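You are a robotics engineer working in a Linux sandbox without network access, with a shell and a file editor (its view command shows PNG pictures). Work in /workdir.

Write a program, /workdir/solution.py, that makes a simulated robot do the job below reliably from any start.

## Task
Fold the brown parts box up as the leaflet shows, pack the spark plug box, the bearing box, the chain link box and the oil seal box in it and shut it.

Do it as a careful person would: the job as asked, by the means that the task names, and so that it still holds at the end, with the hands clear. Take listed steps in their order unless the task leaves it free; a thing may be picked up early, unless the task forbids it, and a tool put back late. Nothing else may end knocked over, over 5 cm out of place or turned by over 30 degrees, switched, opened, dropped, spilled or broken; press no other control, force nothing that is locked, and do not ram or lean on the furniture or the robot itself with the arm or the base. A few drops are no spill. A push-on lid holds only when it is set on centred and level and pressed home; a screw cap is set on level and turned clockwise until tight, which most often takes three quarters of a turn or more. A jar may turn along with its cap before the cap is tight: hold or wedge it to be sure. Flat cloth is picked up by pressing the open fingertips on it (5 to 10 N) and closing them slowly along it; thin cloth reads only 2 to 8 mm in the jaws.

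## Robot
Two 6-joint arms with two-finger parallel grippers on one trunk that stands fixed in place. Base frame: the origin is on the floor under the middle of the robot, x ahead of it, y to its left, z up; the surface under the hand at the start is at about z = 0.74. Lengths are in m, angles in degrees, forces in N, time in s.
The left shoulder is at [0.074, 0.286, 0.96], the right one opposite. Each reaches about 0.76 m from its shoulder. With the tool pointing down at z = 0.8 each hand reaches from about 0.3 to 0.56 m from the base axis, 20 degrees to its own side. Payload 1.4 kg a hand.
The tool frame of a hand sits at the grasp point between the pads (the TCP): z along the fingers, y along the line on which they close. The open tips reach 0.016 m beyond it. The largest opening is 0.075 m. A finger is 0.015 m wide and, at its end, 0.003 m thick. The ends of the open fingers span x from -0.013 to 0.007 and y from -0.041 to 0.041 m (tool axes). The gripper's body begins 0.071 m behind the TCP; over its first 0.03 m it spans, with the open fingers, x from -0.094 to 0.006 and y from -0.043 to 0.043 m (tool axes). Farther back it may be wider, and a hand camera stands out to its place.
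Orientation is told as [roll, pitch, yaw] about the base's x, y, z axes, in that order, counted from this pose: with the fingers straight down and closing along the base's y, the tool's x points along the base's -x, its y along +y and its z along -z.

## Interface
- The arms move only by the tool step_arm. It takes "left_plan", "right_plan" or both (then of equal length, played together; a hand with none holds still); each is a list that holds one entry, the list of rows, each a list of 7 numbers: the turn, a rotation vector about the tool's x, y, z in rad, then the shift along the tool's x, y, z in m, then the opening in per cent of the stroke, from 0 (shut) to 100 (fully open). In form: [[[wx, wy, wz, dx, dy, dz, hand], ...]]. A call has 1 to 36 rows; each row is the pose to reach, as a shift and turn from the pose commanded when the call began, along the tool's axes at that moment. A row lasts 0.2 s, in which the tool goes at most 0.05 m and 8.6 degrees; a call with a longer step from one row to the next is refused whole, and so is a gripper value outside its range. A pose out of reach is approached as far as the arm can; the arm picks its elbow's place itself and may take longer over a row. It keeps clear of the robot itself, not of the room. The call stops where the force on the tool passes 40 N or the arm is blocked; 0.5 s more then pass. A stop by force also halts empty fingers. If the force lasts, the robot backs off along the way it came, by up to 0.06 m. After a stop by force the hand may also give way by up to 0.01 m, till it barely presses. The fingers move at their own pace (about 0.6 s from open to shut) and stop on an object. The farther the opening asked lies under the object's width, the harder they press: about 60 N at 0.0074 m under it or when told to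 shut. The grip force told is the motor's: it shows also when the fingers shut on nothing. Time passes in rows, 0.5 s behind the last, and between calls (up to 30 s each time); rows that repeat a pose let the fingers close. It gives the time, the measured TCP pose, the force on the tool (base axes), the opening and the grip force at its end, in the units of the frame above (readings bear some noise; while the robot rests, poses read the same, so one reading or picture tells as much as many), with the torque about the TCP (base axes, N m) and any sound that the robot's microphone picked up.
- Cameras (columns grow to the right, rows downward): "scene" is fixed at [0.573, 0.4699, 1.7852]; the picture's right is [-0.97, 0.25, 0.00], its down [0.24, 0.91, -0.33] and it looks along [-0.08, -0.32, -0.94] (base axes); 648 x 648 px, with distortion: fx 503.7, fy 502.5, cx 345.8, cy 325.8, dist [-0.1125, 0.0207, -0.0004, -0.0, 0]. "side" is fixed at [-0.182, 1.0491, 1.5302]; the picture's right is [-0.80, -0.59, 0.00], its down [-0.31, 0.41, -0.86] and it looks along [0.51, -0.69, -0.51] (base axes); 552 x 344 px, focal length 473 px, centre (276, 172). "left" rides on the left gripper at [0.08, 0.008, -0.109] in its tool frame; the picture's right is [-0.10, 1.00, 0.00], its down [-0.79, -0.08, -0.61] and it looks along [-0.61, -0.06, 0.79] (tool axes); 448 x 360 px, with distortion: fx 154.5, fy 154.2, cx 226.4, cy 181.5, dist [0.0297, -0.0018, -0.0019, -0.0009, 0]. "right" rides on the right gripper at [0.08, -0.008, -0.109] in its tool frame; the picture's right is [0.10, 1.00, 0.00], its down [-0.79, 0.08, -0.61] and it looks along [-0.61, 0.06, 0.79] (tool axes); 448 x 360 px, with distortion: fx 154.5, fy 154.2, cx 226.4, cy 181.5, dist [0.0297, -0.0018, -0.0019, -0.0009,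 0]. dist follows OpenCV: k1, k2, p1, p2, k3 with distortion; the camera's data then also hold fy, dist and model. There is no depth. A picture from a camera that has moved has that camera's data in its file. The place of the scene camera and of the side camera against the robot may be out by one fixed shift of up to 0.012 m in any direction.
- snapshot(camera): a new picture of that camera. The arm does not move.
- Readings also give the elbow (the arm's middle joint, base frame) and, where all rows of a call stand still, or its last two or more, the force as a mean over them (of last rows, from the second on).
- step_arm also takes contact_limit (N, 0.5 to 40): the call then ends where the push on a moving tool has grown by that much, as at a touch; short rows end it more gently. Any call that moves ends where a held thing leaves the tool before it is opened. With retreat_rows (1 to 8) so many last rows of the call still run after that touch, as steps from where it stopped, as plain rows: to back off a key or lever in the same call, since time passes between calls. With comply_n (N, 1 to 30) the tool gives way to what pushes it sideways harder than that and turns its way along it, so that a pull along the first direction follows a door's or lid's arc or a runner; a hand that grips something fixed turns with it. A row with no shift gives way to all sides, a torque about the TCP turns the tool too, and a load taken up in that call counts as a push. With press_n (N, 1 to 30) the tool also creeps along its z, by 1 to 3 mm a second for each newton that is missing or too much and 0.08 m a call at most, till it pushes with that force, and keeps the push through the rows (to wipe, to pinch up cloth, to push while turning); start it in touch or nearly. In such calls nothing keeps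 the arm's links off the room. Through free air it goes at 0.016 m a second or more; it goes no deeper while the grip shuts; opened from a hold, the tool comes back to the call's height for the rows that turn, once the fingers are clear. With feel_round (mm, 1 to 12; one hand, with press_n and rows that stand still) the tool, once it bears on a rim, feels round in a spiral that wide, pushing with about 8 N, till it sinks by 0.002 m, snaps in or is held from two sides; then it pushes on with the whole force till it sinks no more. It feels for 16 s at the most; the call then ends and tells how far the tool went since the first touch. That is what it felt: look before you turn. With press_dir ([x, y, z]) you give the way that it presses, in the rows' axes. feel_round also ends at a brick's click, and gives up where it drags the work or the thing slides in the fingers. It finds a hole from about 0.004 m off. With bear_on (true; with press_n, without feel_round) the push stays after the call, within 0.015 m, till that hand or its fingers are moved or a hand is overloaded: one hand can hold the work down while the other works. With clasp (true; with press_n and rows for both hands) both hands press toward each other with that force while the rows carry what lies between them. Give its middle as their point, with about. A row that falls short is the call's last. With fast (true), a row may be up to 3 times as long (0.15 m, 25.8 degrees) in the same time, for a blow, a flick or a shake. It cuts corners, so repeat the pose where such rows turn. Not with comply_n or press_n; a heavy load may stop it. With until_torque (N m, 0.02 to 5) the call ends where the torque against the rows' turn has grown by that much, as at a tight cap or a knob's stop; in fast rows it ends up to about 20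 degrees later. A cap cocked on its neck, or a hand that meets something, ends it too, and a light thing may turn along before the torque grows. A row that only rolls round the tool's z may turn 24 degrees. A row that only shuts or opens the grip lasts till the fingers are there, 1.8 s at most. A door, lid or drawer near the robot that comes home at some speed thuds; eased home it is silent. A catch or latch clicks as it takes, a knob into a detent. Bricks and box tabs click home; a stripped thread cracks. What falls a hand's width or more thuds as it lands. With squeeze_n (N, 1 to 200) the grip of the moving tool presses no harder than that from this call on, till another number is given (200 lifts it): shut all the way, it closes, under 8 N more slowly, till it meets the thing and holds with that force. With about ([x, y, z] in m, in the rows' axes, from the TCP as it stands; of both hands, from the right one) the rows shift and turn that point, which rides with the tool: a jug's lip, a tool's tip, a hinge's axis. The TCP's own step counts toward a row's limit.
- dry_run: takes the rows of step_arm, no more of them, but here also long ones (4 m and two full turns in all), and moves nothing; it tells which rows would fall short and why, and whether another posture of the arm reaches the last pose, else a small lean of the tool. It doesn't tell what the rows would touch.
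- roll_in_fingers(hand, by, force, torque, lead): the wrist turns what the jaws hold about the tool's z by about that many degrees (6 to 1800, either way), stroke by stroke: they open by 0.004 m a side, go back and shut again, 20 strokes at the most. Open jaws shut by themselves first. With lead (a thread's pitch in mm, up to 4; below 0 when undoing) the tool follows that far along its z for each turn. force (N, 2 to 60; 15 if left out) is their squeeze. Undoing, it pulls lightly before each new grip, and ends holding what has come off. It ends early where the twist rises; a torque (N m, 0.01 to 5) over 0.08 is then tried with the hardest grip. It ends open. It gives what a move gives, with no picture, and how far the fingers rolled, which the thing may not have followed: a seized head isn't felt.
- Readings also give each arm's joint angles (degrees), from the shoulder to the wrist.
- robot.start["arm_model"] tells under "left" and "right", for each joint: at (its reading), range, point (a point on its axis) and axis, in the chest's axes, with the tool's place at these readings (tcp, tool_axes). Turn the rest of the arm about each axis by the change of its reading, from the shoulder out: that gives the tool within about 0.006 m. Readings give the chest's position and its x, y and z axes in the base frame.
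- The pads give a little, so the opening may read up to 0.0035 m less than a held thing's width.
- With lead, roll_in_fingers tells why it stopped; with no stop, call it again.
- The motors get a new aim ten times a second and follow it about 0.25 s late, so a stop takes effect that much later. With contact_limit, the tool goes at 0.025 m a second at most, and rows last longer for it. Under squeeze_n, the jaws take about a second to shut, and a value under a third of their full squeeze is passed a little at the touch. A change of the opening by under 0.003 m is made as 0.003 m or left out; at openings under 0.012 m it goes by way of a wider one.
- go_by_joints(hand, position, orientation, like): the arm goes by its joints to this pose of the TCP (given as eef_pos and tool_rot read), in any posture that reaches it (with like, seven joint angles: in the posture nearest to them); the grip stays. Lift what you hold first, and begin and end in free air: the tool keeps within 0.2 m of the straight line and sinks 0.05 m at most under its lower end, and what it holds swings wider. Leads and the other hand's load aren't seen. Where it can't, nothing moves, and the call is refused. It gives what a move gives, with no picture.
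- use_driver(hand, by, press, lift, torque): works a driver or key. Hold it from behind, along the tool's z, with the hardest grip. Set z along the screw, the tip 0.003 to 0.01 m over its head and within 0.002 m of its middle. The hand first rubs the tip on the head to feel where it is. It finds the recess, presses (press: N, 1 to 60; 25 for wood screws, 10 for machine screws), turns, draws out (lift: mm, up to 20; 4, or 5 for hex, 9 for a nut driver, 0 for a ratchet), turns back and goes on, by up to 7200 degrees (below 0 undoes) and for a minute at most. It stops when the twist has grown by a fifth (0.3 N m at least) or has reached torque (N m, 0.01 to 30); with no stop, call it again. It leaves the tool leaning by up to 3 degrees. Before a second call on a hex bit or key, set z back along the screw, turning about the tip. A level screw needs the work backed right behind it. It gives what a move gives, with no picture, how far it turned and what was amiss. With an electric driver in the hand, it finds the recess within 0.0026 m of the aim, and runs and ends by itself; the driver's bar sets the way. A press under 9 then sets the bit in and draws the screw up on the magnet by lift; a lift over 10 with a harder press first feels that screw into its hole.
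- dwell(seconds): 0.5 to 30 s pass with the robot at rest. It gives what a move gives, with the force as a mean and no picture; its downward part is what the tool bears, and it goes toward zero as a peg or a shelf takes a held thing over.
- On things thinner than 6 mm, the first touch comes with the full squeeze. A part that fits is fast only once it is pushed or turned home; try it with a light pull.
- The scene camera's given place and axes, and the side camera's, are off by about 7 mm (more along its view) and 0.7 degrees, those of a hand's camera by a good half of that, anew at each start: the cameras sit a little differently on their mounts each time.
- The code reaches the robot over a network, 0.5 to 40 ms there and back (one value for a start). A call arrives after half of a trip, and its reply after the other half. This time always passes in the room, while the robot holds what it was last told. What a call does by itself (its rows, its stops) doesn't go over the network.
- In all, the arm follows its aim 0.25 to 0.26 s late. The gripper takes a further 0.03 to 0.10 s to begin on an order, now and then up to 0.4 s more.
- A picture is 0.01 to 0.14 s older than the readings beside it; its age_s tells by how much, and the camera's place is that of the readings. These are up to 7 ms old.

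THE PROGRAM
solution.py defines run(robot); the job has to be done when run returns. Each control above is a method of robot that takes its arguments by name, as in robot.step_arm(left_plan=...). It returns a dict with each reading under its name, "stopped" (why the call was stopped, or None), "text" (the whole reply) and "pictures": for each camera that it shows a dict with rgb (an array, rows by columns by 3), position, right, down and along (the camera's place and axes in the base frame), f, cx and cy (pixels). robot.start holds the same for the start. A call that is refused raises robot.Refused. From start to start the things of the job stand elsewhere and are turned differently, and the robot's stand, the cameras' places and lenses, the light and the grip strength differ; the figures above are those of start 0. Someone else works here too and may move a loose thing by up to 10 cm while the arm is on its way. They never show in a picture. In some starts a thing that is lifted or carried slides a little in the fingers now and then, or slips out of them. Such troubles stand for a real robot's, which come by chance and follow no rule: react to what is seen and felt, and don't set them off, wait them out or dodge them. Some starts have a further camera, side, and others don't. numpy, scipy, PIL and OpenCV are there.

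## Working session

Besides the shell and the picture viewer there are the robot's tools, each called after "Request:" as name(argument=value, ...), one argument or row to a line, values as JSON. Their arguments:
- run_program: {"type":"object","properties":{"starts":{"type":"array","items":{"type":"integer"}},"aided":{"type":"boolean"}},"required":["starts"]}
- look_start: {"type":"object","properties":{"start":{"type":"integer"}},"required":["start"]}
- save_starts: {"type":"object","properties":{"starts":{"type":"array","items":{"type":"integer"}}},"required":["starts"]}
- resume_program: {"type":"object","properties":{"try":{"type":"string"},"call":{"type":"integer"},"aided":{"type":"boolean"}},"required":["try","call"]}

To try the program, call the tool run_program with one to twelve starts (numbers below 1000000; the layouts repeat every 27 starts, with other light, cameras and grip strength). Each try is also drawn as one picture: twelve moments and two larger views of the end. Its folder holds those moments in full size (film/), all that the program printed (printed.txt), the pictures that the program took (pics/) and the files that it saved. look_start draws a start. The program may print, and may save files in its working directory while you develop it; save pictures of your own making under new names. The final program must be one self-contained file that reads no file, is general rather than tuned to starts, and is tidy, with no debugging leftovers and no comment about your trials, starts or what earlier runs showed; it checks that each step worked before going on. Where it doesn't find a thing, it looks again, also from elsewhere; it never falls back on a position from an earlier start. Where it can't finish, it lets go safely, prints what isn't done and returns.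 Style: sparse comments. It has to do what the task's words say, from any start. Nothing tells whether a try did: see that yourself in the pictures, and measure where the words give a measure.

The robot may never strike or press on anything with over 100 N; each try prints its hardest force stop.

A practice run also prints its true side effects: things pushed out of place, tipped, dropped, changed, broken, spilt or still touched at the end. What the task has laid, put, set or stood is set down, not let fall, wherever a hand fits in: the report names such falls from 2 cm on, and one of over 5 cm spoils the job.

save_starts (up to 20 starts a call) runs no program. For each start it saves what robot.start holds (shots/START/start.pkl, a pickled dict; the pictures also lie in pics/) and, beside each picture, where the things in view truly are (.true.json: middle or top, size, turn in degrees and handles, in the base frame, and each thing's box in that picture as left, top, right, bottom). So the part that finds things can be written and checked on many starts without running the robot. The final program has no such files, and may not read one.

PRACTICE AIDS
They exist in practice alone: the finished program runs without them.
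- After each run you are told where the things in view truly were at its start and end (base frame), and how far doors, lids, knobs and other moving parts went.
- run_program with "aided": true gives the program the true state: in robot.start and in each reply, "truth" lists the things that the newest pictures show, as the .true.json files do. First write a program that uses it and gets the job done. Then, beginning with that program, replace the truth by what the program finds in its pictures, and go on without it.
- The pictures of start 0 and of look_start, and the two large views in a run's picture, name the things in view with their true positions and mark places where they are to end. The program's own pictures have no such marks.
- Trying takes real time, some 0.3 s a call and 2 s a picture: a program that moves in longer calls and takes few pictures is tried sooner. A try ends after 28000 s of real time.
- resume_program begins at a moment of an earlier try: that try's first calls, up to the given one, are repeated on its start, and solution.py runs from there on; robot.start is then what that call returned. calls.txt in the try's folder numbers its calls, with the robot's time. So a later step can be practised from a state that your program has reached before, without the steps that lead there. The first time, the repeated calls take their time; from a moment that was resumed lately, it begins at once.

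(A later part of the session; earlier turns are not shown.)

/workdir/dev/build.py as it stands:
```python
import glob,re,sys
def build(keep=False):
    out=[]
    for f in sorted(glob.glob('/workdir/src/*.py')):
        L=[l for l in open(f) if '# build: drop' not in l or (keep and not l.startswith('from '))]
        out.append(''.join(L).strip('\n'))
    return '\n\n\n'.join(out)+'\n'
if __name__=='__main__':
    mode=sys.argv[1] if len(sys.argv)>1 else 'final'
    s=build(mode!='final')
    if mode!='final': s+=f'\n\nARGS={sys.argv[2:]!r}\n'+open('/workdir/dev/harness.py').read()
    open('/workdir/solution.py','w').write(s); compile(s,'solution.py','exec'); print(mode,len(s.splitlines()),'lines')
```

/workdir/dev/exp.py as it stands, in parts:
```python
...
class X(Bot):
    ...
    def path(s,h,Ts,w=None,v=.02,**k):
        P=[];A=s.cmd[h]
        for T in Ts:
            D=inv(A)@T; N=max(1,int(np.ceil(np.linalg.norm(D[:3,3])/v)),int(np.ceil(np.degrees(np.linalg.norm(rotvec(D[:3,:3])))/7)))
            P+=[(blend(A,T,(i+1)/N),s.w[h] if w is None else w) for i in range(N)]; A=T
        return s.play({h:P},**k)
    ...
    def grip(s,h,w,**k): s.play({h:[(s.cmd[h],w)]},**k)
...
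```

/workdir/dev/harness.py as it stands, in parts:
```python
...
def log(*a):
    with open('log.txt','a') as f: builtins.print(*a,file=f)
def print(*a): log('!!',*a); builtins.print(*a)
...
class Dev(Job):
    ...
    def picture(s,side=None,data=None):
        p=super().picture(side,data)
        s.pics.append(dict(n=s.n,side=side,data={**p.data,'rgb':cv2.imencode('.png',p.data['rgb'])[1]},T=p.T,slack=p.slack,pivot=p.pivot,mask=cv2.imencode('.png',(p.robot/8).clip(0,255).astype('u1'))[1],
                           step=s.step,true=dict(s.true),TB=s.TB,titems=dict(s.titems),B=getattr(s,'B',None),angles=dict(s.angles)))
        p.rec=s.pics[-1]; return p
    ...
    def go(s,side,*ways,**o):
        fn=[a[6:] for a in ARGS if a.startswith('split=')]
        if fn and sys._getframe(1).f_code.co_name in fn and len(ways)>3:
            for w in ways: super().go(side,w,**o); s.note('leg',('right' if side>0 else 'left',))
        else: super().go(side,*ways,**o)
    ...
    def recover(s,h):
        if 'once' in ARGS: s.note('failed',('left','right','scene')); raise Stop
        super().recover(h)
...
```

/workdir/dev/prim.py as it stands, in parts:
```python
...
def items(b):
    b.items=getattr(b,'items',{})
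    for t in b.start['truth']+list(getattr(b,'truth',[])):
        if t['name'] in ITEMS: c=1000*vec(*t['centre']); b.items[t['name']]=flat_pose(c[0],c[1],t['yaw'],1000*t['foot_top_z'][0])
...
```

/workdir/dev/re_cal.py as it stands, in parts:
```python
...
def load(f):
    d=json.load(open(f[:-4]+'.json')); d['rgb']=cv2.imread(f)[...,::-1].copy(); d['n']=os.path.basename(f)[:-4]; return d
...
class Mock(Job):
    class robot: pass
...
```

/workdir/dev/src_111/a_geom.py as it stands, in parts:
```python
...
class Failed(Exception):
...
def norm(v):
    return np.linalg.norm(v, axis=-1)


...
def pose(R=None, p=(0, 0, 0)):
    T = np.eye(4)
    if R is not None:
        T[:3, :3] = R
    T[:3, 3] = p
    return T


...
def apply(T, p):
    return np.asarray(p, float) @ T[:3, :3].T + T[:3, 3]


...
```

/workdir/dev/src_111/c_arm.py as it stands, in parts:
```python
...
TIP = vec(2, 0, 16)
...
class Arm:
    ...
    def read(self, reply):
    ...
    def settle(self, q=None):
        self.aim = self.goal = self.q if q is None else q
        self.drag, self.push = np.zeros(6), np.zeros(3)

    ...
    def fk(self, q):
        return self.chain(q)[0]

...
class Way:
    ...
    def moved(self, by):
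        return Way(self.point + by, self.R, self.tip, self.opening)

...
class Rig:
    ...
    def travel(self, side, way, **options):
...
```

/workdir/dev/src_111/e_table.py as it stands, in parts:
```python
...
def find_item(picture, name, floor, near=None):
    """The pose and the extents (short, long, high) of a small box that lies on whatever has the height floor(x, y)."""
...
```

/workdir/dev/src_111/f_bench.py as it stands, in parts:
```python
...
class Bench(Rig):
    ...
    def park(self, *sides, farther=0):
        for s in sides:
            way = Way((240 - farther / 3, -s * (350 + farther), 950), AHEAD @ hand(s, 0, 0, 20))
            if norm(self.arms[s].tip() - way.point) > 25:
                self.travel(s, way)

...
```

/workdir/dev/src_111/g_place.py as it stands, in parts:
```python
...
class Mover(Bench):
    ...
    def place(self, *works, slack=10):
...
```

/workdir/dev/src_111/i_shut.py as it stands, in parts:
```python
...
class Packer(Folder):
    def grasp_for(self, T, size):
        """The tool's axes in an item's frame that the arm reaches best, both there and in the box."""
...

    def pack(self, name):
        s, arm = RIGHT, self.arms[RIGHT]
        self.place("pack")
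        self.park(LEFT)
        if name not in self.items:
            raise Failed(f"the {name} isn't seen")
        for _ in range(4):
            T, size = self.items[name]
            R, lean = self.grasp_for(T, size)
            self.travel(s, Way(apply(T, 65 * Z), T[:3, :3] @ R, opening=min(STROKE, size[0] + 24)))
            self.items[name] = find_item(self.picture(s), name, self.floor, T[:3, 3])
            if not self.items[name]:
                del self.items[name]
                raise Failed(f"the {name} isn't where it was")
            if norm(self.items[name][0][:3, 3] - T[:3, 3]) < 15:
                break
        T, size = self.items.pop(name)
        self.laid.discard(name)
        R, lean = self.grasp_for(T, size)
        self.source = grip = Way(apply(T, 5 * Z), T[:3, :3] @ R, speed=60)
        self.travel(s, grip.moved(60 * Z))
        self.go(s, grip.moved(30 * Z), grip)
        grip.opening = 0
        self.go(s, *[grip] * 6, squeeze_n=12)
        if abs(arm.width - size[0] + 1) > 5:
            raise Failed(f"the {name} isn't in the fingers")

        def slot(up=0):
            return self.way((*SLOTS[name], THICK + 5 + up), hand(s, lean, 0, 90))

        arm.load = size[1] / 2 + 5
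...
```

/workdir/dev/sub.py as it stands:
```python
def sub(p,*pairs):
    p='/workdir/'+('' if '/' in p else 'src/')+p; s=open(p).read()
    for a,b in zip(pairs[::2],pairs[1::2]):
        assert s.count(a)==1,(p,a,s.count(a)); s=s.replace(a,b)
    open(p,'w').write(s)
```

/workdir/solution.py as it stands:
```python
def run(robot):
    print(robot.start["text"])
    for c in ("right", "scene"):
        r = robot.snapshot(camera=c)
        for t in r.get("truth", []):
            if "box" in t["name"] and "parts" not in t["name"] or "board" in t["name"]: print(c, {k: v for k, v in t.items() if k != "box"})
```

```bash
cd /workdir && cat dev/harness.py; cat dev/gs; sed -n 1,192p src/g_place.py
```

```text
import sys,pickle,builtins,os,glob,time,traceback
np.set_printoptions(precision=1,suppress=True,linewidth=200)
NAMES={'inner wall':'inner','wall top':'top','front wall':'front','back wall':'back','lid':'lid','lid flap':'flap'}
for _s,_n in ((LEFT,'left'),(RIGHT,'right')):
    NAMES.update({_n+' side':('side',_s),_n+' front ear':('front ear',_s),_n+' back ear':('back ear',_s),_n+' lid wing':('wing',_s)})
def short(k): return k if isinstance(k,str) else 'LR'[k[1]>0]+''.join(w[0] for w in k[0].split())
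def log(*a):
    with open('log.txt','a') as f: builtins.print(*a,file=f)
def print(*a): log('!!',*a); builtins.print(*a)
class Stop(Exception): pass
class Dev(Job):
    def __init__(s,robot):
        s.n=0; s.clock=0; s.true={}; s.fresh=set(); s.TB=None; s.pics=[]; s.titems={}; s.step=''; s.peak=0
        s.eat(robot.start.get('truth')); super().__init__(robot)
    def eat(s,truth):
        for t in truth or []:
            if 'now' in t: k=NAMES[t['name'][16:]]; s.true[k]=t['now']; s.fresh.add(k)
            if t['name']=='brown parts box': s.TB=flat_pose(*1000*vec(*t['centre'][:2]),t['yaw'],1000*t['centre'][2]-1.5)
            if t['name'] in ITEMS: s.titems[t['name']]=flat_pose(*1000*vec(*t['centre'][:2]),t['yaw'],1000*t['foot_top_z'][0])
    def call(s,c,**k):
        s.n+=1; r=super().call(c,**k); s.clock=r.get('clock',s.clock)
        if c=='snapshot': s.eat(r.get('truth'))
        if c=='step_arm':
            with open('joints.pkl','ab') as f: pickle.dump((s.n,s.step,sys._getframe(2).f_code.co_name,{j:(a.q,a.goal,a.aim,a.drag,a.push,a.force,a.reading,a.torque,r["text"]) for j,a in s.arms.items() if a.name+'_plan' in k}),f)
            x=[l for l in r['text'].split('\n') if not l.startswith(('left_','right_','clock','chest','left joints','right joints','stops so far'))]
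            if x: log('   #',s.n,x,[a.force.round() for a in s.arms.values()])
            F=max(norm(a.force) for a in s.arms.values())
            if 'trace' in ARGS: log('     ',s.n,*[f'{a.name[0]} goal{apply(inv(s.B)@a.jacobian(a.goal)[0],TIP)} tip{s.here(k)} F{(a.force@s.B[:3,:3]).round()} w{a.width:.1f} dq{a.q-a.goal} aim{a.aim-a.goal}' for k,a in s.arms.items() if a.name+'_plan' in s.last])
        return r
    def picture(s,side=None,data=None):
        p=super().picture(side,data)
        s.pics.append(dict(n=s.n,side=side,data={**p.data,'rgb':cv2.imencode('.png',p.data['rgb'])[1]},T=p.T,slack=p.slack,pivot=p.pivot,mask=cv2.imencode('.png',(p.robot/8).clip(0,255).astype('u1'))[1],
                           step=s.step,true=dict(s.true),TB=s.TB,titems=dict(s.titems),B=getattr(s,'B',None),angles=dict(s.angles)))
        p.rec=s.pics[-1]; return p
    def state(s):
        o=f'box({s.B[0,3]:.0f},{s.B[1,3]:.0f},{yaw_of(s.B):.0f})'
        if s.TB is not None: D=inv(s.TB)@s.B; o+=f' err({D[0,3]:.0f},{D[1,3]:.0f},{yaw_of(D):.1f})'
        for k,a in s.angles.items():
            t=s.true.get(k) if k in s.fresh else None
            if k=='inner' and t is not None: t=(t+s.true.get('top',t))/2
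            if (k not in s.fixed and (abs(a)>2.5 or abs(t or 0)>2.5)) or (k in s.fixed and t is not None and abs(t-a)>3): o+=f' {short(k)}={a:.0f}'+(f'/{t:.0f}' if t is not None else '')
        s.fresh=set(); return o
    def locate(s,pictures,*expect,**o):
        who=[f.function for f in __import__('inspect').stack()[1:4] if f.function not in('look','locate')][0]
        try: return super().locate(pictures,*expect,**o)
        finally:
            for p in pictures: p.rec.update(fitB=s.B,fitA=dict(s.angles),fitT=p.T,expect=expect[0])
            log(f' {s.n} {who}',s.state(),'m',*merits(pictures,s.B,s.angles).round().astype(int),*[p.change[3:].round().astype(int) for p in pictures[1:]])
    def note(s,tag,cams=('left','right')):
        if 'notes' not in ARGS or s.TB is None: return
        for c in (*cams,*(('scene',) if 'shut' in s.step else ())): s.picture(dict(left=LEFT,right=RIGHT,scene=None)[c])
        log(f' {s.n} <{tag}>',*[f'{short(k)}={s.true[k]:.0f}' for k in s.fresh if abs(s.true[k])>2 and (abs(s.true[k]-90)>3 or k in('back','lid','flap'))],'B',*(apply(inv(s.B),s.TB[:3,3])[:2].round()),round(yaw_of(inv(s.B)@s.TB),1),*[f'{a.name[0]}{s.here(k).round()}F{(a.force@s.B[:3,:3]).round()}' for k,a in s.arms.items() if a.tip()[2]<900]); s.fresh=set()
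    def calibrate(s,v):
        try: super().calibrate(v)
        finally: log('  calib',*[f'{a.offset} {a.shift.round()}' for a in s.arms.values()],s.state(),'items',len(s.items))
    def sight(s,side):
        p=super().sight(side)
        if not p: log('   no sight',s.n,side)
        return p
    def better_place(s,*a):
        t=time.process_time(); r=super().better_place(*a)
        if r is not None: log('   place',r,f'{time.process_time()-t:.1f}s')
        return r
    def route(s,side,way):
        r=super().route(side,way)
        if s.least>6: log('   route short',s.n,side,round(s.least))
        return r
    def plan(s,side,ways):
        a=s.arms[side]; q=a.goal; E=[]
        for w in ways: q,m,e=a.solve(w.point,w.R,w.tip,q); E.append(round(e))
        if max(E)>8: log('   lean off',s.n,a.name,max(E))
        return super().plan(side,ways)
    def go(s,side,*ways,**o):
        fn=[a[6:] for a in ARGS if a.startswith('split=')]
        if fn and sys._getframe(1).f_code.co_name in fn and len(ways)>3:
            for w in ways: super().go(side,w,**o); s.note('leg',('right' if side>0 else 'left',))
        else: super().go(side,*ways,**o)
    def play(s,plans,**o):
        s.last=[s.arms[k].name+'_plan' for k in plans]
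        n=max(map(len,plans.values())); Q=lambda k,i: plans[k][min(i,len(plans[k])-1)][0] if k in plans else s.arms[k].q
        I=range(0,n,2); g=[gap(s.arms[-1].bulk(Q(-1,i)),s.arms[1].bulk(Q(1,i))) for i in I]
        if min(g)<20: log(f'   gap {min(g):.0f} call {s.n+1}')
        for k in plans:
            S=np.vstack([np.delete(s.arms[k].bulk(r[0]),2*len(FINGER)+len(HAND),0)[2*len(FINGER):] for r in plans[k][::3]]); c=(s.clearance(S[:,:3])-S[:,3]).min()
            if c<3: log(f'   near things {c:.0f} call {s.n+1}')
        super().play(plans,**o)
    def note_packed(s):
        for n,i in s.items.items():
            if i and n in s.titems and s.TB is not None:
                D=inv(s.B)@i[0]; E=inv(s.TB)@s.titems[n]
                if norm(D[:2,3])<130: log('   item',n,D[:3,3].round(),round(wrap(yaw_of(D),180)),'true',E[:3,3].round(),round(wrap(yaw_of(E),180)))
            if not i: log('   item unseen',n)
        super().note_packed()
    def recover(s,h):
        if 'once' in ARGS: s.note('failed',('left','right','scene')); raise Stop
        super().recover(h)
    def spoil(s,what,arg=None):
        for a in ARGS:
            if a.startswith('spoil='+what) and a[6+len(what):] in str(arg) and a not in s.__dict__.setdefault('spoilt',[]): s.spoilt.append(a); raise Failed('spoilt on purpose')
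    def begin(s,name):
        s.step=name; log(f'{s.n} t={s.clock:.0f} cpu={time.process_time()-T0:.0f} {name.upper()}')
        pickle.dump({k:(v if k!='arms' else {j:a.__dict__ for j,a in v.items()}) for k,v in s.__dict__.items() if k not in('robot','pics','source')},open(f'ck_{s.n}.pkl','wb'))
        s.cnt=getattr(s,'cnt',0)+1
        if any(a.startswith('stop=') and a[5:] in name or a==f'steps={s.cnt-1}' for a in ARGS): raise Stop
T0=time.process_time()
def run(robot):
    global T0; T0=time.process_time()
    ck=[a[3:] for a in ARGS if a.startswith('ck=')]
    if ck:
        job=Dev.__new__(Dev); d=pickle.load(open(f'/workdir/runs/{ck[0]}.pkl','rb')); d['angles'].pop('top',0); job.__dict__.update(d); job.robot=robot; job.cnt=0; job.__dict__.setdefault('casts',{}); job.__dict__.setdefault('laid',set()); job.tries=Counter(); job.creased=job.creased or 'creased' in ARGS; job.pics=[]; job.arms={}
        for j,a in d['arms'].items(): job.arms[j]=Arm.__new__(Arm); job.arms[j].__dict__.update(a)
    else: job=Dev(robot)
    try:
        undone=job.work(); job.clear_hands(); log('END',job.n,f't={job.clock:.0f}','undone',undone[:1])
    except Stop: pass
    except Exception: log(traceback.format_exc()); raise
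    finally: pickle.dump(job.pics,open('pics.pkl','wb'))
#!/bin/bash
for d in /workdir/runs/$1*; do echo == $(basename $d) $(grep ' t=.*cpu' $d/log.txt | cut -d' ' -f4- | uniq -cd | tr -s ' ' | tr '\n' ';') $(grep END $d/log.txt) $(grep inspect $d/log.txt | tail -1 | grep -o 'back=.*flap=[-0-9/]*'); grep '!!\|#\|Error' $d/log.txt | grep -v 'click' | sed 's/(the readings.*one//' | cut -c1-130; done
from f_bench import *  # build: drop

# The left hand leads, because the board with the small boxes is in the right one's way.
LEAD, HELP = LEFT, RIGHT
TCP = vec(0, 0, 0)
FLEX = 4
TOOL = np.vstack([FINGER, HAND, (-43, 0, -205, 50)])


def probes(sides, *postures):
    """Postures (x toward the hand's own side, y, z, its lean, how much the lean matters) of these hands in the box frame."""
    return [(s, (s * x, y, z), hand(s, *lean), weight) for s in sides for x, y, z, lean, weight in postures]


ON_LID, ON_WING = (0, 198, 3, (28, 22), 0.5), (91, 205, 18, (-5, 20), 0.3)
WORK = {
    "side": [*probes(BOTH, (160, 0, 3, (8,), 3), (158, 0, 10, (28, 6), 1)),
             *probes([HELP], (60, 0, 3, (32, 10), 1)), *probes([LEAD], (10, 0, 3, (22, 10), 1))],
    "front ear": probes(BOTH, (110, -120, 20, (32, 15, -10), 0.5), (35, 45, 3, (18, 10), 1)),
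    "front": [*probes([LEAD], (55, -195, 20, (16, 16, 90), 1), (55, -40, 20, (16, 3, 90), 3), (55, -68, 10, (16, -14, 90), 1),
                      (96, 0, 15, (0, -3), 1)),
              *probes([HELP], (39, 22, 3, (23, 3, 30), 3), (122, 0, 35, (28, 6), 1))],
    "back ear": probes(BOTH, (110, 125, 20, (32,), 0.5), (55, 80, 33, (8,), 1), (35, -30, 3, (18, 10), 1)),
    "back": [*probes([LEAD], (96, 0, 15, (0, 40), 1), (96, 35, 65, (0, -10), 1), (148, 205, 4, (48, 12), 0.3), (156, 200, 55, (48, 12), 0.3)),
             *probes([HELP], (35, -35, 3, (22, 15, 45), 1))],
    "pack": probes([RIGHT], (-55, 22, 10, (20, 0, 90), 3), (-35, -32, 10, (20, 0, 90), 3)),
    "wing": [*probes(BOTH, (160, 205, 20, (42, 20), 0.5), (124, 205, 4, (42, 20), 0.5), ON_LID), *probes([LEAD], ON_WING)],
    "flap": [*probes([LEAD], (58, 299, 4, (55, 22), 0.7), (110, 299, 20, (55, 22), 0.2)), *probes([HELP], ON_LID, ON_WING)],
    "shut": [*probes([LEAD], (120, 208, 20, (55, 15), 0.5), (25, 38, 78, (38,), 1)),
             *probes([HELP], (97, -45, 52, (55, 10), 1), (0, -100, 80, (35, 20, 90), 1), ON_WING)],
}


class Mover(Bench):
    """Finds a place where the hands can do a piece of work on the box, and slides the box there."""

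    def card_spheres(self, margin):
        points = carry(frames_of(np.eye(4), self.angles), RIM_PANEL, RIM)[::4]
        return np.c_[points, np.full(len(points), margin)]

    def crowding(self, places, spheres, hands=False):
        """For each place (x, y, yaw), how badly these spheres of the box frame would lack room."""
        x, y, yaw = np.array(places, float).T[..., None]
        a, b, z, r = spheres.T
        points = np.dstack(np.broadcast_arrays(x + a * cos(yaw) - b * sin(yaw), y + a * sin(yaw) + b * cos(yaw), z + TABLE))
        body = np.maximum(points[..., 0] - 175, points[..., 2] - 890) if hands else np.inf
        return (r - np.minimum(self.clearance(points), body)).max(1).clip(0)

    def strain(self, place, work, starts):
        """How far the arms would fall short of a work's postures, or lack room in them, with the box at this place."""
        B, total = flat_pose(*place), 0
        for i, (side, point, R, weight) in enumerate(WORK[work]):
            arm = self.arms[side]
            starts[work, i], miss, lean = arm.solve(apply(B, point), B[:3, :3] @ R, TIP, starts.get((work, i)))
            spheres = arm.bulk(starts[work, i])[2 * len(FINGER):]
            lack = (spheres[:, 3] + 18 - self.clearance(spheres[:, :3])).max().clip(0)
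            total += miss ** 2 + weight * (lean / 3) ** 2 + lack ** 2 / 8
        return total

    def better_place(self, works, slack):
        """The best place for the first work, with some regard to the later ones, unless the present one is nearly as good."""
        shares, card, starts = {**dict.fromkeys(works, 0.15), works[0]: 1}, self.card_spheres(14), {}
        tools = {work: np.vstack([np.c_[(TOOL[:, :3] - TIP) @ R.T + point, TOOL[:, 3] + 6] for _, point, R, _ in WORK[work]]) for work in works}

        def costs(places, allowed=0):
            x, y, yaw = places.T
            lacks = [(1, self.crowding(places, card)), (1, self.edge + 62 - x)]
            lacks += [(share, self.crowding(places, tools[work], True)) for work, share in shares.items()]
            if "pack" in shares:
                # The raised lid must not hang over the small boxes.
                lacks.append((shares["pack"], self.crowding(places, card * (1, 1, 0, 0) + (0, 0, 42, 32))))
            oddness = (wrap(yaw + 90) / 10) ** 2 + (y / 100) ** 2 + ((x - 390) / 80) ** 2
            return oddness + sum(share * (lack - allowed).clip(0) ** 2 / 4 for share, lack in lacks)

        def cost(place, limit=np.inf, allowed=0):
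            total = costs(place[None], allowed)[0]
            for work, share in shares.items():
                total += share * self.strain(place, work, starts) if total < limit else 0
            return total

        needed, least = cost(place_of(self.B), allowed=7) - slack, np.inf
        if needed <= 0:
            return None
        starts.clear()
        for yaw, x in itertools.product((-90, -80, -100, -70, -110), range(280, 520, 20)):
            places = np.array([(x, y, yaw) for y in range(-40, 300, 8)], float)
            place = places[costs(places).argmin()]
            if (total := cost(place, least)) < least:
                least, best = total, place
        for size in (16, 16, 16, 8, 8, 4):
            for step in itertools.product((0, -size, size), (0, -size, size), (0, -size / 4, size / 4)):
                if (total := cost(best + step, least)) < least - 0.3:
                    least, best = total, best + step
        return best if least < needed else None

    def track_to(self, place):
        """Places through which the box slides to the given one, clear of what lies round it."""
        start = vec(*self.B[:2, 3], place[2] - wrap(place[2] - yaw_of(self.B)))
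        line = np.linspace(start, place, int(max(norm((place - start) * (1, 1, 3.5)) / 25, 3)) + 1)
        grid = np.array(list(itertools.product(np.arange(-120, 121, 10.0), repeat=2)))
        card, hops = self.card_spheres(45), norm(grid[:, None] - grid) ** 2
        cost, came = np.where(norm(grid) == 0, 0, np.inf), []
        for x, y, yaw in line[1:]:
            places = np.c_[grid + (x, y), np.full(len(grid), yaw)]
            came.append((cost + hops).argmin(1))
            lack = self.crowding(places, card)
            cost = (cost + hops).min(1) + lack ** 2 + 30 * (lack - 31).clip(0) ** 2 + 5 * (self.edge + 50 - places[:, 0]).clip(0) ** 2
        k = norm(grid).argmin()
        for point, source in zip(line[:0:-1], came[::-1]):
            point[:2] += grid[k]
            k = source[k]
        return line

    def drag(self, track):
        """Slides the flat blank along the first part of a track, under a fingertip of each hand."""
        track = track[np.abs(track[:, 2] - track[0, 2]) <= 50]
        across, spots = rot(Z, -track[:, 2].mean()) @ Y, {}
        for s in BOTH:
            spots[s] = THICK * Z + min((-s * r * across for r in (120, 110, 85)),
                                       key=lambda p: max(-8, min(beyond(panel[3], p) for panel in PANELS.values())))

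        def at(s, place, up=0, on=0, **options):
            point = apply(flat_pose(*place), spots[s])
            return Way(point + up * Z + on, AHEAD @ hand(s, 15, between(point[0], (230, 335), (-25, 10))), **options)

        for s in BOTH:
            self.travel(s, at(s, track[0], 60, opening=0))
        self.stay(*BOTH)
        self.move({s: [at(s, track[0], 10), at(s, track[0], speed=40), at(s, track[0], push=-10 * Z)] for s in BOTH})
        pull = dict.fromkeys(BOTH, 8)
        for s in BOTH:
            spots[s][2] = self.here(s)[2]
        for a, b in zip(track, track[1:]):
            ahead = {s: unit(at(s, b).point - at(s, a).point) for s in BOTH}
            ways = {s: at(s, b, on=FLEX * ahead[s], push=pull[s] * ahead[s] - 8 * Z, speed=100) for s in BOTH}
            self.move({s: [ways[s]] for s in BOTH})
            pull = {s: np.clip(pull[s] + 0.7 * self.arms[s].lacking(ways[s], ahead[s]), 2, 16) for s in BOTH}
        self.move({s: [at(s, b, push=-8 * Z), at(s, b), at(s, b, 70)] for s in BOTH})
        self.B = flat_pose(*track[-1])
        self.look(*BOTH)

    def stay(self, *sides, expect=None):
        """Looks once more before the hands come down."""
        before = self.B
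        self.look(*sides, expect=expect)
        if apart(before, self.B) > 20:
            raise Failed("the box has moved")

    def pinch(self, side, way, what):
        self.go(side, *[way] * 5, squeeze_n=45)
        if not 0.8 < self.arms[side].width < 7:
            raise Failed(f"the {what} isn't in the fingers")

    def let_go(self, side, *ways):
        self.go(side, *map(self.arms[side].relaxed, (None, 30)), *ways, squeeze_n=200)

    def take_wall(self, R):
        """Grips a side wall from above, and gives the point that is held."""
        grip = vec(LEAD * 96.5, -35 if self.angles["lid"] > 15 else 0, 39 if self.packed else 31.5)
        self.park(HELP)
        self.travel(LEAD, self.way(grip + 65 * Z, R, TCP, 32))
        self.stay(LEAD)
        wall = turn_about(*hinge(("side", LEAD)), self.angles["side", LEAD] - 90)
        self.go(LEAD, *[self.way(apply(wall, grip + up * Z), wall[:3, :3] @ R, TCP, speed=100) for up in (40, 0)])
        self.pinch(LEAD, self.way(grip, R, TCP, 0), "side wall")
        return grip

    def leave_wall(self, grip, R):
        self.let_go(LEAD, *[self.way(grip + up * Z, R, TCP) for up in (0, 70)])

    def shift(self, track):
        nearest = min(apply(flat_pose(*place), (LEAD * 96.5, 0, 0))[0] for place in track)
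        R, ways = hand(LEAD, 0, between(nearest, (215, 290), (-25, 8))), []
        grip = self.take_wall(R)
        for place in track[1:]:
            self.B = flat_pose(*place)
            ways.append(self.way(grip, R, TCP, speed=100))
        self.go(LEAD, *ways)
        self.leave_wall(grip, R)
        self.look(LEAD, expect=self.now("back") if self.angles["lid"] > 15 else None)

    def place(self, *works, slack=10):
        for _ in range(9):
            goal, before = self.better_place(works, slack + 15 * self.attempt), self.B
            if goal is None:
                return
            if self.angles["side", LEAD] > 60:
                self.shift(self.track_to(goal))
            else:
                self.drag(self.track_to(goal))
            slack += 2 if apart(before, self.B) > 6 else 10
        raise Failed("the box won't go to its place")
```

```bash
cd /workdir && ls runs/112_start162/pics runs/113_start164/pics; python - <<'E'
import cv2,glob,numpy as np
ims=[cv2.imread(sorted(glob.glob(f'/workdir/runs/{d}/pics/*right.png'))[-1]) for d in ('112_start162','113_start164')]
cv2.imwrite('/tmp/m.png',cv2.resize(np.hstack(ims),None,fx=1.5,fy=1.5))
E
```

```text
runs/112_start162/pics:
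342_right.json
342_right.png
343_scene.json
343_scene.png

runs/113_start164/pics:
425_right.json
425_right.png
426_scene.json
426_scene.png
```

View /tmp/m.png

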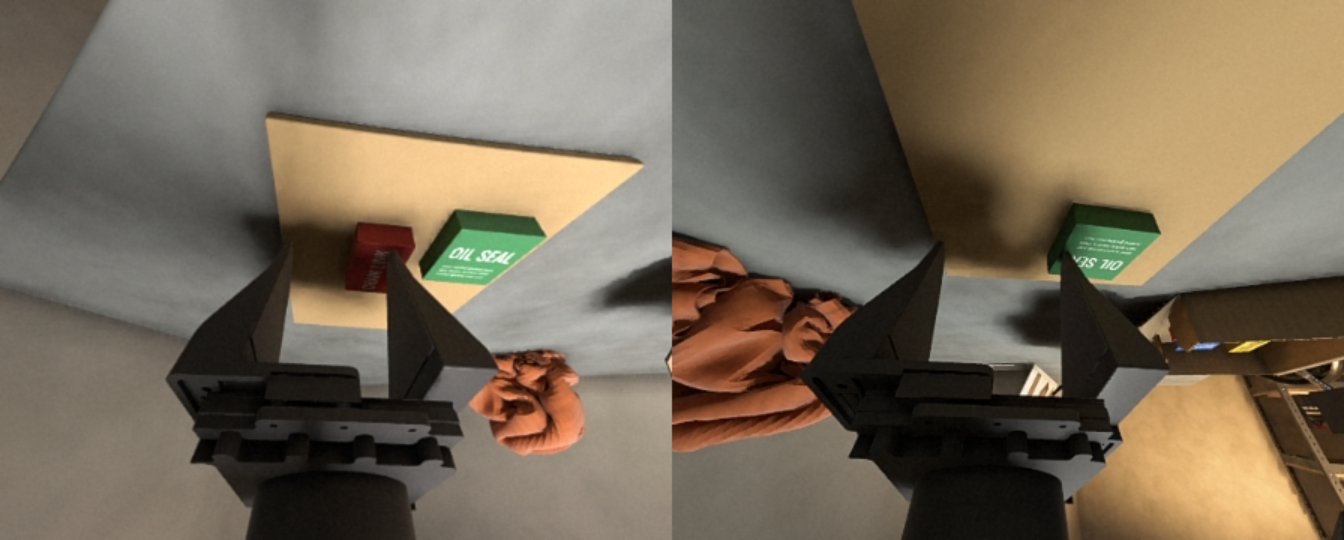

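```bash
cd /workdir && cat > /tmp/lag.py <<'E'
import sys,glob,pickle,numpy as np
sys.path.insert(0,'src')
from c_arm import *
st=pickle.load(open(sorted(glob.glob('shots/*/start.pkl'))[0],'rb'))
arm=Arm(st,RIGHT); out=[]
for f in sorted(glob.glob('runs/*/joints.pkl')):
    if int(f.split('/')[1][:3])<60: continue
    R=[]
    with open(f,'rb') as h:
        while True:
            try: R.append(pickle.load(h))
            except EOFError: break
    for p,a,b in zip(R,R[1:],R[2:]):
        if a[1].startswith('pack') and RIGHT in a[3] and RIGHT in b[3] and RIGHT in p[3] and len(a[3][RIGHT])>8:
            q,goal=a[3][RIGHT][:2]; 
            z=lambda q: apply(arm.fk(q),TIP)[2]
            w=lambda r: float(r[3][RIGHT][8].split('right_width: ')[1].split()[0])
            if z(goal)<790 and abs(z(goal)-z(b[3][RIGHT][1]))<1 and w(a)-w(b)>.008:
                out.append((z(q)-z(goal),a[3][RIGHT][5][2],a[3][RIGHT][5][2]-p[3][RIGHT][5][2],f,a[0]))
A=np.array([o[:3] for o in out]); print(len(A)); print(np.percentile(A,[0,1,10,50,90,99,100],axis=0).round(1))
for o in sorted(out)[-8:]: print(o)
E
python /tmp/lag.py
```

```text
261
[[-2.6  0.6 -1.1]
 [-2.2  1.4 -0.3]
 [-1.2  2.1  0.6]
 [-0.   2.8  3. ]
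 [ 1.1  3.5  5.2]
 [10.4 27.3 25.8]
 [11.  29.2 28.8]]
(np.float64(2.195629705803185), np.float64(2.7), np.float64(2.3000000000000003), 'runs/078_start5/joints.pkl', 321)
(np.float64(2.373810336456245), np.float64(3.0), np.float64(2.9), 'runs/083_start13/joints.pkl', 373)
(np.float64(2.4603171431629107), np.float64(2.1), np.float64(0.40000000000000013), 'runs/078_start5/joints.pkl', 333)
(np.float64(2.4613976235584687), np.float64(2.6), np.float64(2.6), 'runs/093_start82/joints.pkl', 268)
(np.float64(10.435699435816105), np.float64(29.2), np.float64(27.099999999999998), 'runs/078_start26/joints.pkl', 408)
(np.float64(10.46797207093482), np.float64(27.7), np.float64(25.599999999999998), 'runs/078_start26/joints.pkl', 425)
(np.float64(10.480186623385862), np.float64(28.4), np.float64(28.799999999999997), 'runs/078_start26/joints.pkl', 391)
(np.float64(11.024340894585748), np.float64(27.0), np.float64(26.2), 'runs/078_start26/joints.pkl', 374)
```

```bash
cd /workdir && PYTHONPATH=dev python - <<'E'
from sub import sub
sub('i_shut.py', '''    def pack(self, name):
        s, arm = RIGHT, self.arms[RIGHT]
        self.place("pack")
        self.park(LEFT)
        if name not in self.items:
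            raise Failed(f"the {name} isn't seen")
        for _ in range(4):
            T, size = self.items[name]
            R, lean = self.grasp_for(T, size)
            self.travel(s, Way(apply(T, 65 * Z), T[:3, :3] @ R, opening=min(STROKE, size[0] + 24)))
            self.items[name] = find_item(self.picture(s), name, self.floor, T[:3, 3])
            if not self.items[name]:
                del self.items[name]
                raise Failed(f"the {name} isn't where it was")
            if norm(self.items[name][0][:3, 3] - T[:3, 3]) < 15:
                break
        T, size = self.items.pop(name)
''', '''    def lay_flat(self, T, size):
        """Tips a small box that stands on its edge over toward the middle of the board."""
        R, toward = self.grasp_for(T, size)[0], np.copysign(1, apply(inv(T), self.board[:3, 3])[0])

        def at(x, up=0, speed=80):
            return Way(apply(T, (toward * x, 0, size[2] - 10 + up)), T[:3, :3] @ R, opening=0, speed=speed)

        self.travel(RIGHT, at(-26, 40))
        self.go(RIGHT, at(-26), at(10, speed=20), at(10, 50))

    def close_in(self, name):
        """Brings the hand over a small box and finds it from there, lying low enough for the lid."""
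        if name not in self.items:
            raise Failed(f"the {name} isn't seen")
        for _ in range(6):
            T, size = self.items[name]
            R, _ = self.grasp_for(T, size)
            self.travel(RIGHT, Way(apply(T, 65 * Z), T[:3, :3] @ R, opening=min(STROKE, size[0] + 24)))
            self.items[name] = find_item(self.picture(RIGHT), name, self.floor, T[:3, 3])
            if not self.items[name]:
                del self.items[name]
                raise Failed(f"the {name} isn't where it was")
            seen, size = self.items[name]
            if norm(seen[:3, 3] - T[:3, 3]) < 15:
                if size[2] < 48 or seen[2, 3] == TABLE + THICK:
                    return
                self.lay_flat(seen, size)

    def pack(self, name):
        s, arm = RIGHT, self.arms[RIGHT]
        self.place("pack")
        self.park(LEFT)
        self.close_in(name)
        T, size = self.items.pop(name)
''', '''        self.go(s, grip.moved(30 * Z), grip)
''', '''        self.go(s, grip.moved(30 * Z), grip, contact_limit=15 + 5 * self.attempt)
        if arm.tip()[2] - grip.point[2] > 6:
            raise Failed(f"the fingers haven't come down beside the {name}")
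''')
s=open('dev/harness.py').read()
s=s.replace("    else: job=Dev(robot)\n    try:\n","    else: job=Dev(robot)\n    try:\n        if 'fresh' in ARGS:\n            for a in job.arms.values(): a.read(robot.start); a.settle(); a.opening=a.width\n            job.attempt=0; job.recover([{}])\n")
open('dev/harness.py','w').write(s)
E
python dev/build.py dev "stop=wing"
```

```text
dev 2062 lines
```

Request:
run_program(
  starts=[162,164],
  aided=true,
)

```text
start 162: the program ran to its end; ended at 542 s after 332 calls; force stops 0; side effects: none; picture: runs/114_start162/film.png
truly, at the start (base frame, m): brown parts box middle [0.434, 0.036, 0.741], turned -108.0 degrees; spark plug box middle [0.468, -0.347, 0.76], turned 53.0 degrees; brown parts box inside top [0.436, 0.035, 0.743], turned -108.0 degrees; bearing box middle [0.519, -0.279, 0.758], turned 53.0 degrees; chain link box middle [0.375, -0.277, 0.758], turned 53.0 degrees; oil seal box middle [0.426, -0.209, 0.757], turned 53.0 degrees; brown parts box inner wall middle [0.287, 0.083, 0.741], turned to -0.0 degrees (shut 90.0, open 0.0); brown parts box wall top middle [0.314, 0.074, 0.741], turned to -0.0 degrees (shut 90.0, open 0.0); brown parts box front wall middle [0.341, 0.065, 0.741], turned to -0.0 degrees (shut 90.0, open 0.0); brown parts box right front ear middle [0.304, -0.051, 0.741], turned to -0.0 degrees (shut 90.0, open 0.0); brown parts box right side middle [0.397, -0.08, 0.741], turned to 0.0 degrees (shut 90.0, open 0.0); brown parts box left front ear middle [0.378, 0.182, 0.741], turned to -0.0 degrees (shut 90.0, open 0.0); brown parts box left side middle [0.471, 0.152, 0.741], turned to 0.0 degrees (shut 90.0, open 0.0); order board middle [0.449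, -0.276, 0.744], turned 53.0 degrees; brown parts box back wall middle [0.527, 0.006, 0.741], turned to -0.0 degrees (shut 90.0, open 0.0); brown parts box right back ear middle [0.489, -0.11, 0.741], turned to 0.0 degrees (shut 90.0, open 0.0)
truly, at the end (base frame, m): brown parts box middle [0.386, 0.006, 0.741], turned -82.0 degrees; spark plug box middle [0.352, 0.029, 0.754], turned -172.0 degrees; brown parts box inside top [0.388, 0.006, 0.743], turned -82.0 degrees; bearing box middle [0.402, 0.053, 0.752], turned -172.0 degrees; chain link box middle [0.43, -0.006, 0.752], turned -173.0 degrees; oil seal box middle [0.375, -0.052, 0.751], turned -173.0 degrees; brown parts box right side middle [0.4, -0.09, 0.767], turned to 90.0 degrees (shut 90.0, open 0.0); brown parts box wall top middle [0.318, -0.004, 0.793], turned to 89.5 degrees (shut 90.0, open 0.0); brown parts box right front ear middle [0.328, -0.071, 0.767], turned to 89.6 degrees (shut 90.0, open 0.0); brown parts box inner wall middle [0.322, -0.004, 0.767], turned to 89.7 degrees (shut 90.0, open 0.0); brown parts box front wall middle [0.315, -0.005, 0.767], turned to 89.4 degrees (shut 90.0, open 0.0); brown parts box right back ear middle [0.463, -0.052, 0.767], turned to 90.0 degrees (shut 90.0, open 0.0); brown parts box back wall middle [0.477, 0.019, 0.757], turned to 37.6 degrees (shut 90.0, open 0.0); brown parts box left front ear middle [0.309, 0.062, 0.766], turned to 89.6 degrees (shut 90.0, open 0.0); brown parts box left back ear middle [0.443, 0.082, 0.766], turned to 90.5 degrees (shut 90.0, open 0.0); brown parts box left side middle [0.372, 0.101, 0.767], turned to 91.0 degrees (shut 90.0, open 0.0)
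truly, parts that move: brown parts box inner wall turns from 90 (shut) to 0 (open) degrees: -0 at the start, -0 to 109.2 on the way, 89.7 at the end; brown parts box wall top turns from 90 (shut) to 0 (open) degrees: -0 at the start, -0 to 97.8 on the way, 89.5 at the end; brown parts box front wall turns from 90 (shut) to 0 (open) degrees: -0 at the start, -0 to 90.6 on the way, 89.4 at the end; brown parts box right front ear turns from 90 (shut) to 0 (open) degrees: -0 at the start, -78.9 to 158.2 on the way, 89.6 at the end; brown parts box right side turns from 90 (shut) to 0 (open) degrees: 0 at the start, 0 to 161.3 on the way, 90 at the end; brown parts box left front ear turns from 90 (shut) to 0 (open) degrees: -0 at the start, -77.5 to 156.9 on the way, 89.6 at the end; brown parts box left side turns from 90 (shut) to 0 (open) degrees: 0 at the start, 0 to 160.8 on the way, 91 at the end; brown parts box back wall turns from 90 (shut) to 0 (open) degrees: -0 at the start, -1.3 to 90.5 on the way, 37.6 at the end

start 164: the program ran to its end; ended at 593 s after 386 calls; force stops 0; side effects: none; picture: runs/114_start164/film.png
truly, at the start (base frame, m): brown parts box middle [0.522, 0.152, 0.741], turned 30.0 degrees; spark plug box middle [0.427, -0.219, 0.76], turned -25.0 degrees; brown parts box inside top [0.521, 0.153, 0.743], turned 30.0 degrees; bearing box middle [0.504, -0.255, 0.758], turned -25.0 degrees; chain link box middle [0.477, -0.114, 0.758], turned -25.0 degrees; oil seal box middle [0.554, -0.15, 0.757], turned -25.0 degrees; brown parts box left back ear middle [0.367, 0.174, 0.741], turned to 0.0 degrees (shut 90.0, open 0.0); order board middle [0.493, -0.185, 0.744], turned -25.0 degrees; brown parts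 box left side middle [0.416, 0.09, 0.741], turned to 0.0 degrees (shut 90.0, open 0.0); brown parts box left lid wing middle [0.329, 0.262, 0.741], turned to 0.0 degrees (shut 90.0, open 0.0); brown parts box left front ear middle [0.465, 0.006, 0.741], turned to -0.0 degrees (shut 90.0, open 0.0); brown parts box back wall middle [0.473, 0.236, 0.741], turned to -0.0 degrees (shut 90.0, open 0.0); brown parts box lid middle [0.426, 0.315, 0.741], turned to 0.0 degrees (shut 90.0, open 0.0); brown parts box front wall middle [0.57, 0.068, 0.741], turned to -0.0 degrees (shut 90.0, open 0.0); brown parts box lid flap middle [0.382, 0.391, 0.741], turned to 0.0 degrees (shut 90.0, open 0.0); brown parts box wall top middle [0.585, 0.043, 0.741], turned to -0.0 degrees (shut 90.0, open 0.0)
truly, at the end (base frame, m): brown parts box middle [0.363, 0.106, 0.741], turned -93.0 degrees; spark plug box middle [0.333, 0.139, 0.754], turned -4.0 degrees; brown parts box inside top [0.364, 0.105, 0.743], turned -93.0 degrees; bearing box middle [0.388, 0.152, 0.752], turned 87.0 degrees; chain link box middle [0.403, 0.092, 0.752], turned -3.0 degrees; oil seal box middle [0.341, 0.056, 0.751], turned -3.0 degrees; brown parts box right side middle [0.358, 0.009, 0.767], turned to 90.0 degrees (shut 90.0, open 0.0); brown parts box wall top middle [0.294, 0.109, 0.792], turned to 91.1 degrees (shut 90.0, open 0.0); brown parts box right front ear middle [0.291, 0.042, 0.767], turned to 89.6 degrees (shut 90.0, open 0.0); brown parts box inner wall middle [0.298, 0.109, 0.767], turned to 88.1 degrees (shut 90.0, open 0.0); brown parts box front wall middle [0.291, 0.109, 0.767], turned to 89.4 degrees (shut 90.0, open 0.0); brown parts box right back ear middle [0.427, 0.034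, 0.767], turned to 89.6 degrees (shut 90.0, open 0.0); brown parts box back wall middle [0.454, 0.101, 0.757], turned to 37.4 degrees (shut 90.0, open 0.0); brown parts box left front ear middle [0.298, 0.176, 0.767], turned to 89.6 degrees (shut 90.0, open 0.0); brown parts box left back ear middle [0.434, 0.17, 0.767], turned to 90.6 degrees (shut 90.0, open 0.0); brown parts box left side middle [0.368, 0.202, 0.767], turned to 90.4 degrees (shut 90.0, open 0.0)
truly, parts that move: brown parts box left back ear turns from 90 (shut) to 0 (open) degrees: 0 at the start, -78.9 to 159.3 on the way, 90.6 at the end; brown parts box left side turns from 90 (shut) to 0 (open) degrees: 0 at the start, 0 to 161.6 on the way, 90.4 at the end; brown parts box left lid wing turns from 90 (shut) to 0 (open) degrees: 0 at the start, 0 to 4 on the way, 1.5 at the end; brown parts box left front ear turns from 90 (shut) to 0 (open) degrees: -0 at the start, -78.9 to 156.9 on the way, 89.6 at the end; brown parts box back wall turns from 90 (shut) to 0 (open) degrees: -0 at the start, -1.1 to 89.8 on the way, 37.4 at the end; brown parts box lid turns from 90 (shut) to 0 (open) degrees: 0 at the start, -0.1 to 0.3 on the way, 0.2 at the end; brown parts box front wall turns from 90 (shut) to 0 (open) degrees: -0 at the start, -0 to 90.6 on the way, 89.4 at the end; brown parts box lid flap turns from 90 (shut) to 0 (open) degrees: 0 at the start, 0 to 0.3 on the way, 0.3 at the end
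```

```bash
cd /workdir && for s in 162 164; do sed -n '/PACK THE BEARING/,$p' runs/114_start$s/log.txt | cut -c1-260; done
```

```text
279 t=441 cpu=61 PACK THE BEARING BOX
 289 stay box(379,4,-82) err(1,-9,-0.5) back=37/38 Lbe=89/90 Rbe=89/90 m 41 19 [ 3  1 -1]
   item bearing box [-51.  23.   3.] 90 true [-44.  23.   4.] 89
293 t=467 cpu=63 PACK THE SPARK PLUG BOX
 302 stay box(379,4,-82) err(1,-9,-0.5) back=37/38 Lbe=89/90 Rbe=89/90 m 51 30 [4 1 1]
   item spark plug box [-32. -31.   3.] -90 true [-28. -30.   4.] 89
306 t=492 cpu=64 PACK THE CHAIN LINK BOX
 315 stay box(379,4,-82) err(1,-9,-0.7) back=37/38 Lbe=89/90 Rbe=89/90 m 56 22 [ 3  2 -1]
   item chain link box [14. 41.  3.] -88 true [19. 42.  4.] 89
319 t=517 cpu=66 PACK THE OIL SEAL BOX
 328 stay box(379,4,-82) err(1,-8,-0.6) back=37/38 Lbe=89/90 Rbe=90/90 m 70 34 [5 2 1]
   item oil seal box [ 42. -24.   3.] 2 true [ 56. -19.   4.] 89
332 t=542 cpu=67 FOLD THE LEFT WING
333 t=500 cpu=84 PACK THE BEARING BOX
 343 stay box(365,105,-94) err(0,2,-0.5) back=37/38 Lbe=89/91 Rbe=87/90 m 35 27 [ 2 -1 -2]
   item bearing box [-53.  20.   3.] -90 true [-48.  23.   4.] 0
347 t=530 cpu=86 PACK THE SPARK PLUG BOX
 356 stay box(364,104,-93) err(2,1,-0.2) back=37/38 Lbe=89/91 Rbe=87/90 m 46 35 [4 2 1]
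   item spark plug box [-34. -33.   3.] 90 true [-31. -31.   4.] -90
360 t=551 cpu=88 PACK THE CHAIN LINK BOX
 369 stay box(363,105,-93) err(1,0,-0.3) back=37/38 Lbe=88/91 Rbe=88/90 m 53 24 [ 2  0 -2]
   item chain link box [ 9. 41.  3.] -88 true [11. 41.  4.] -90
373 t=571 cpu=89 PACK THE OIL SEAL BOX
 382 stay box(363,104,-93) err(2,0,-0.1) back=37/38 Lbe=88/91 Rbe=89/90 m 53 40 [4 3 2]
   item oil seal box [ 42. -19.   3.] -89 true [ 51. -19.   4.] -90
386 t=593 cpu=91 FOLD THE LEFT WING
```

```bash
cd /workdir && python - <<'E'
s=open('dev/harness.py').read()
s=s.replace("    def recover(s,h):","""    def close_in(s,name):
        super().close_in(name); T,size=s.items[name]; log('   found',name,T[:3,3].round(),size,'true',s.titems[name][:3,3].round() if name in s.titems else '')
        if 'misaim' in ARGS and s.attempt==0: s.items[name]=T@pose(None,(30,0,0)),size
    def lay_flat(s,T,size):
        log('   lay flat',s.n,T[:3,3].round(),size); super().lay_flat(T,size)
    def recover(s,h):""")
open('dev/harness.py','w').write(s)
E
python dev/build.py dev "stop=wing" ck=114_start164/ck_373 fresh misaim
```

```text
dev 2067 lines
```

Request:
resume_program(
  try="111_start164",
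  call=386,
  aided=true,
)

```text
start 164: the program ran to its end; ended at 665 s after 49 calls; force stops 0; side effects: none; picture: runs/115_start164/film.png
truly, at the start (base frame, m): brown parts box middle [0.522, 0.152, 0.741], turned 30.0 degrees; spark plug box middle [0.427, -0.219, 0.76], turned -25.0 degrees; brown parts box inside top [0.521, 0.153, 0.743], turned 30.0 degrees; bearing box middle [0.504, -0.255, 0.758], turned -25.0 degrees; chain link box middle [0.477, -0.114, 0.758], turned -25.0 degrees; oil seal box middle [0.554, -0.15, 0.757], turned -25.0 degrees; brown parts box left back ear middle [0.367, 0.174, 0.741], turned to 0.0 degrees (shut 90.0, open 0.0); order board middle [0.493, -0.185, 0.744], turned -25.0 degrees; brown parts box left side middle [0.416, 0.09, 0.741], turned to 0.0 degrees (shut 90.0, open 0.0); brown parts box left lid wing middle [0.329, 0.262, 0.741], turned to 0.0 degrees (shut 90.0, open 0.0); brown parts box left front ear middle [0.465, 0.006, 0.741], turned to -0.0 degrees (shut 90.0, open 0.0); brown parts box back wall middle [0.473, 0.236, 0.741], turned to -0.0 degrees (shut 90.0, open 0.0); brown parts box lid middle [0.426, 0.315, 0.741], turned to 0.0 degrees (shut 90.0, open 0.0); brown parts box front wall middle [0.57, 0.068, 0.741], turned to -0.0 degrees (shut 90.0, open 0.0); brown parts box lid flap middle [0.382, 0.391, 0.741], turned to 0.0 degrees (shut 90.0, open 0.0); brown parts box wall top middle [0.585, 0.043, 0.741], turned to -0.0 degrees (shut 90.0, open 0.0)
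truly, at the end (base frame, m): brown parts box middle [0.359, 0.107, 0.741], turned -93.0 degrees; spark plug box middle [0.328, 0.142, 0.754], turned -3.0 degrees; brown parts box inside top [0.361, 0.107, 0.743], turned -93.0 degrees; bearing box middle [0.383, 0.154, 0.752], turned -3.0 degrees; chain link box middle [0.399, 0.091, 0.752], turned -3.0 degrees; oil seal box middle [0.338, 0.055, 0.751], turned -3.0 degrees; brown parts box right side middle [0.354, 0.01, 0.767], turned to 90.0 degrees (shut 90.0, open 0.0); brown parts box wall top middle [0.291, 0.11, 0.793], turned to 90.5 degrees (shut 90.0, open 0.0); brown parts box inner wall middle [0.294, 0.11, 0.767], turned to 88.7 degrees (shut 90.0, open 0.0); brown parts box front wall middle [0.287, 0.11, 0.767], turned to 89.4 degrees (shut 90.0, open 0.0); brown parts box right back ear middle [0.424, 0.036, 0.767], turned to 89.6 degrees (shut 90.0, open 0.0); brown parts box back wall middle [0.451, 0.102, 0.757], turned to 36.8 degrees (shut 90.0, open 0.0); brown parts box left back ear middle [0.431, 0.171, 0.767], turned to 89.9 degrees (shut 90.0, open 0.0); brown parts box left side middle [0.364, 0.203, 0.767], turned to 90.3 degrees (shut 90.0, open 0.0); brown parts box lid middle [0.525, 0.099, 0.812], turned to -0.1 degrees (shut 90.0, open 0.0); brown parts box right lid wing middle [0.522, -0.012, 0.814], turned to 0.1 degrees (shut 90.0, open 0.0)
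truly, parts that move: brown parts box left back ear turns from 90 (shut) to 0 (open) degrees: 0 at the start, 0 to 89.9 on the way, 89.9 at the end; brown parts box left side turns from 90 (shut) to 0 (open) degrees: 0 at the start, 0 to 90.3 on the way, 90.3 at the end; brown parts box left lid wing turns from 90 (shut) to 0 (open) degrees: 0 at the start, 0 to 1.5 on the way, 1.5 at the end; brown parts box left front ear turns from 90 (shut) to 0 (open) degrees: -0 at the start, -0 to -0 on the way, -0 at the end; brown parts box back wall turns from 90 (shut) to 0 (open) degrees: -0 at the start, -0 to 36.8 on the way, 36.8 at the end; brown parts box lid turns from 90 (shut) to 0 (open) degrees: 0 at the start, -0.1 to 0 on the way, -0.1 at the end; brown parts box front wall turns from 90 (shut) to 0 (open) degrees: -0 at the start, -0 to 89.4 on the way, 89.4 at the end; brown parts box lid flap turns from 90 (shut) to 0 (open) degrees: 0 at the start, 0 to 0.3 on the way, 0.3 at the end
pack the oil seal box: the arm stopped: stopped in row 5 (right hand): the force on the tool changed by as much as was asked; the commanded pose now lies on the row's line, as far along as the tool got
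```

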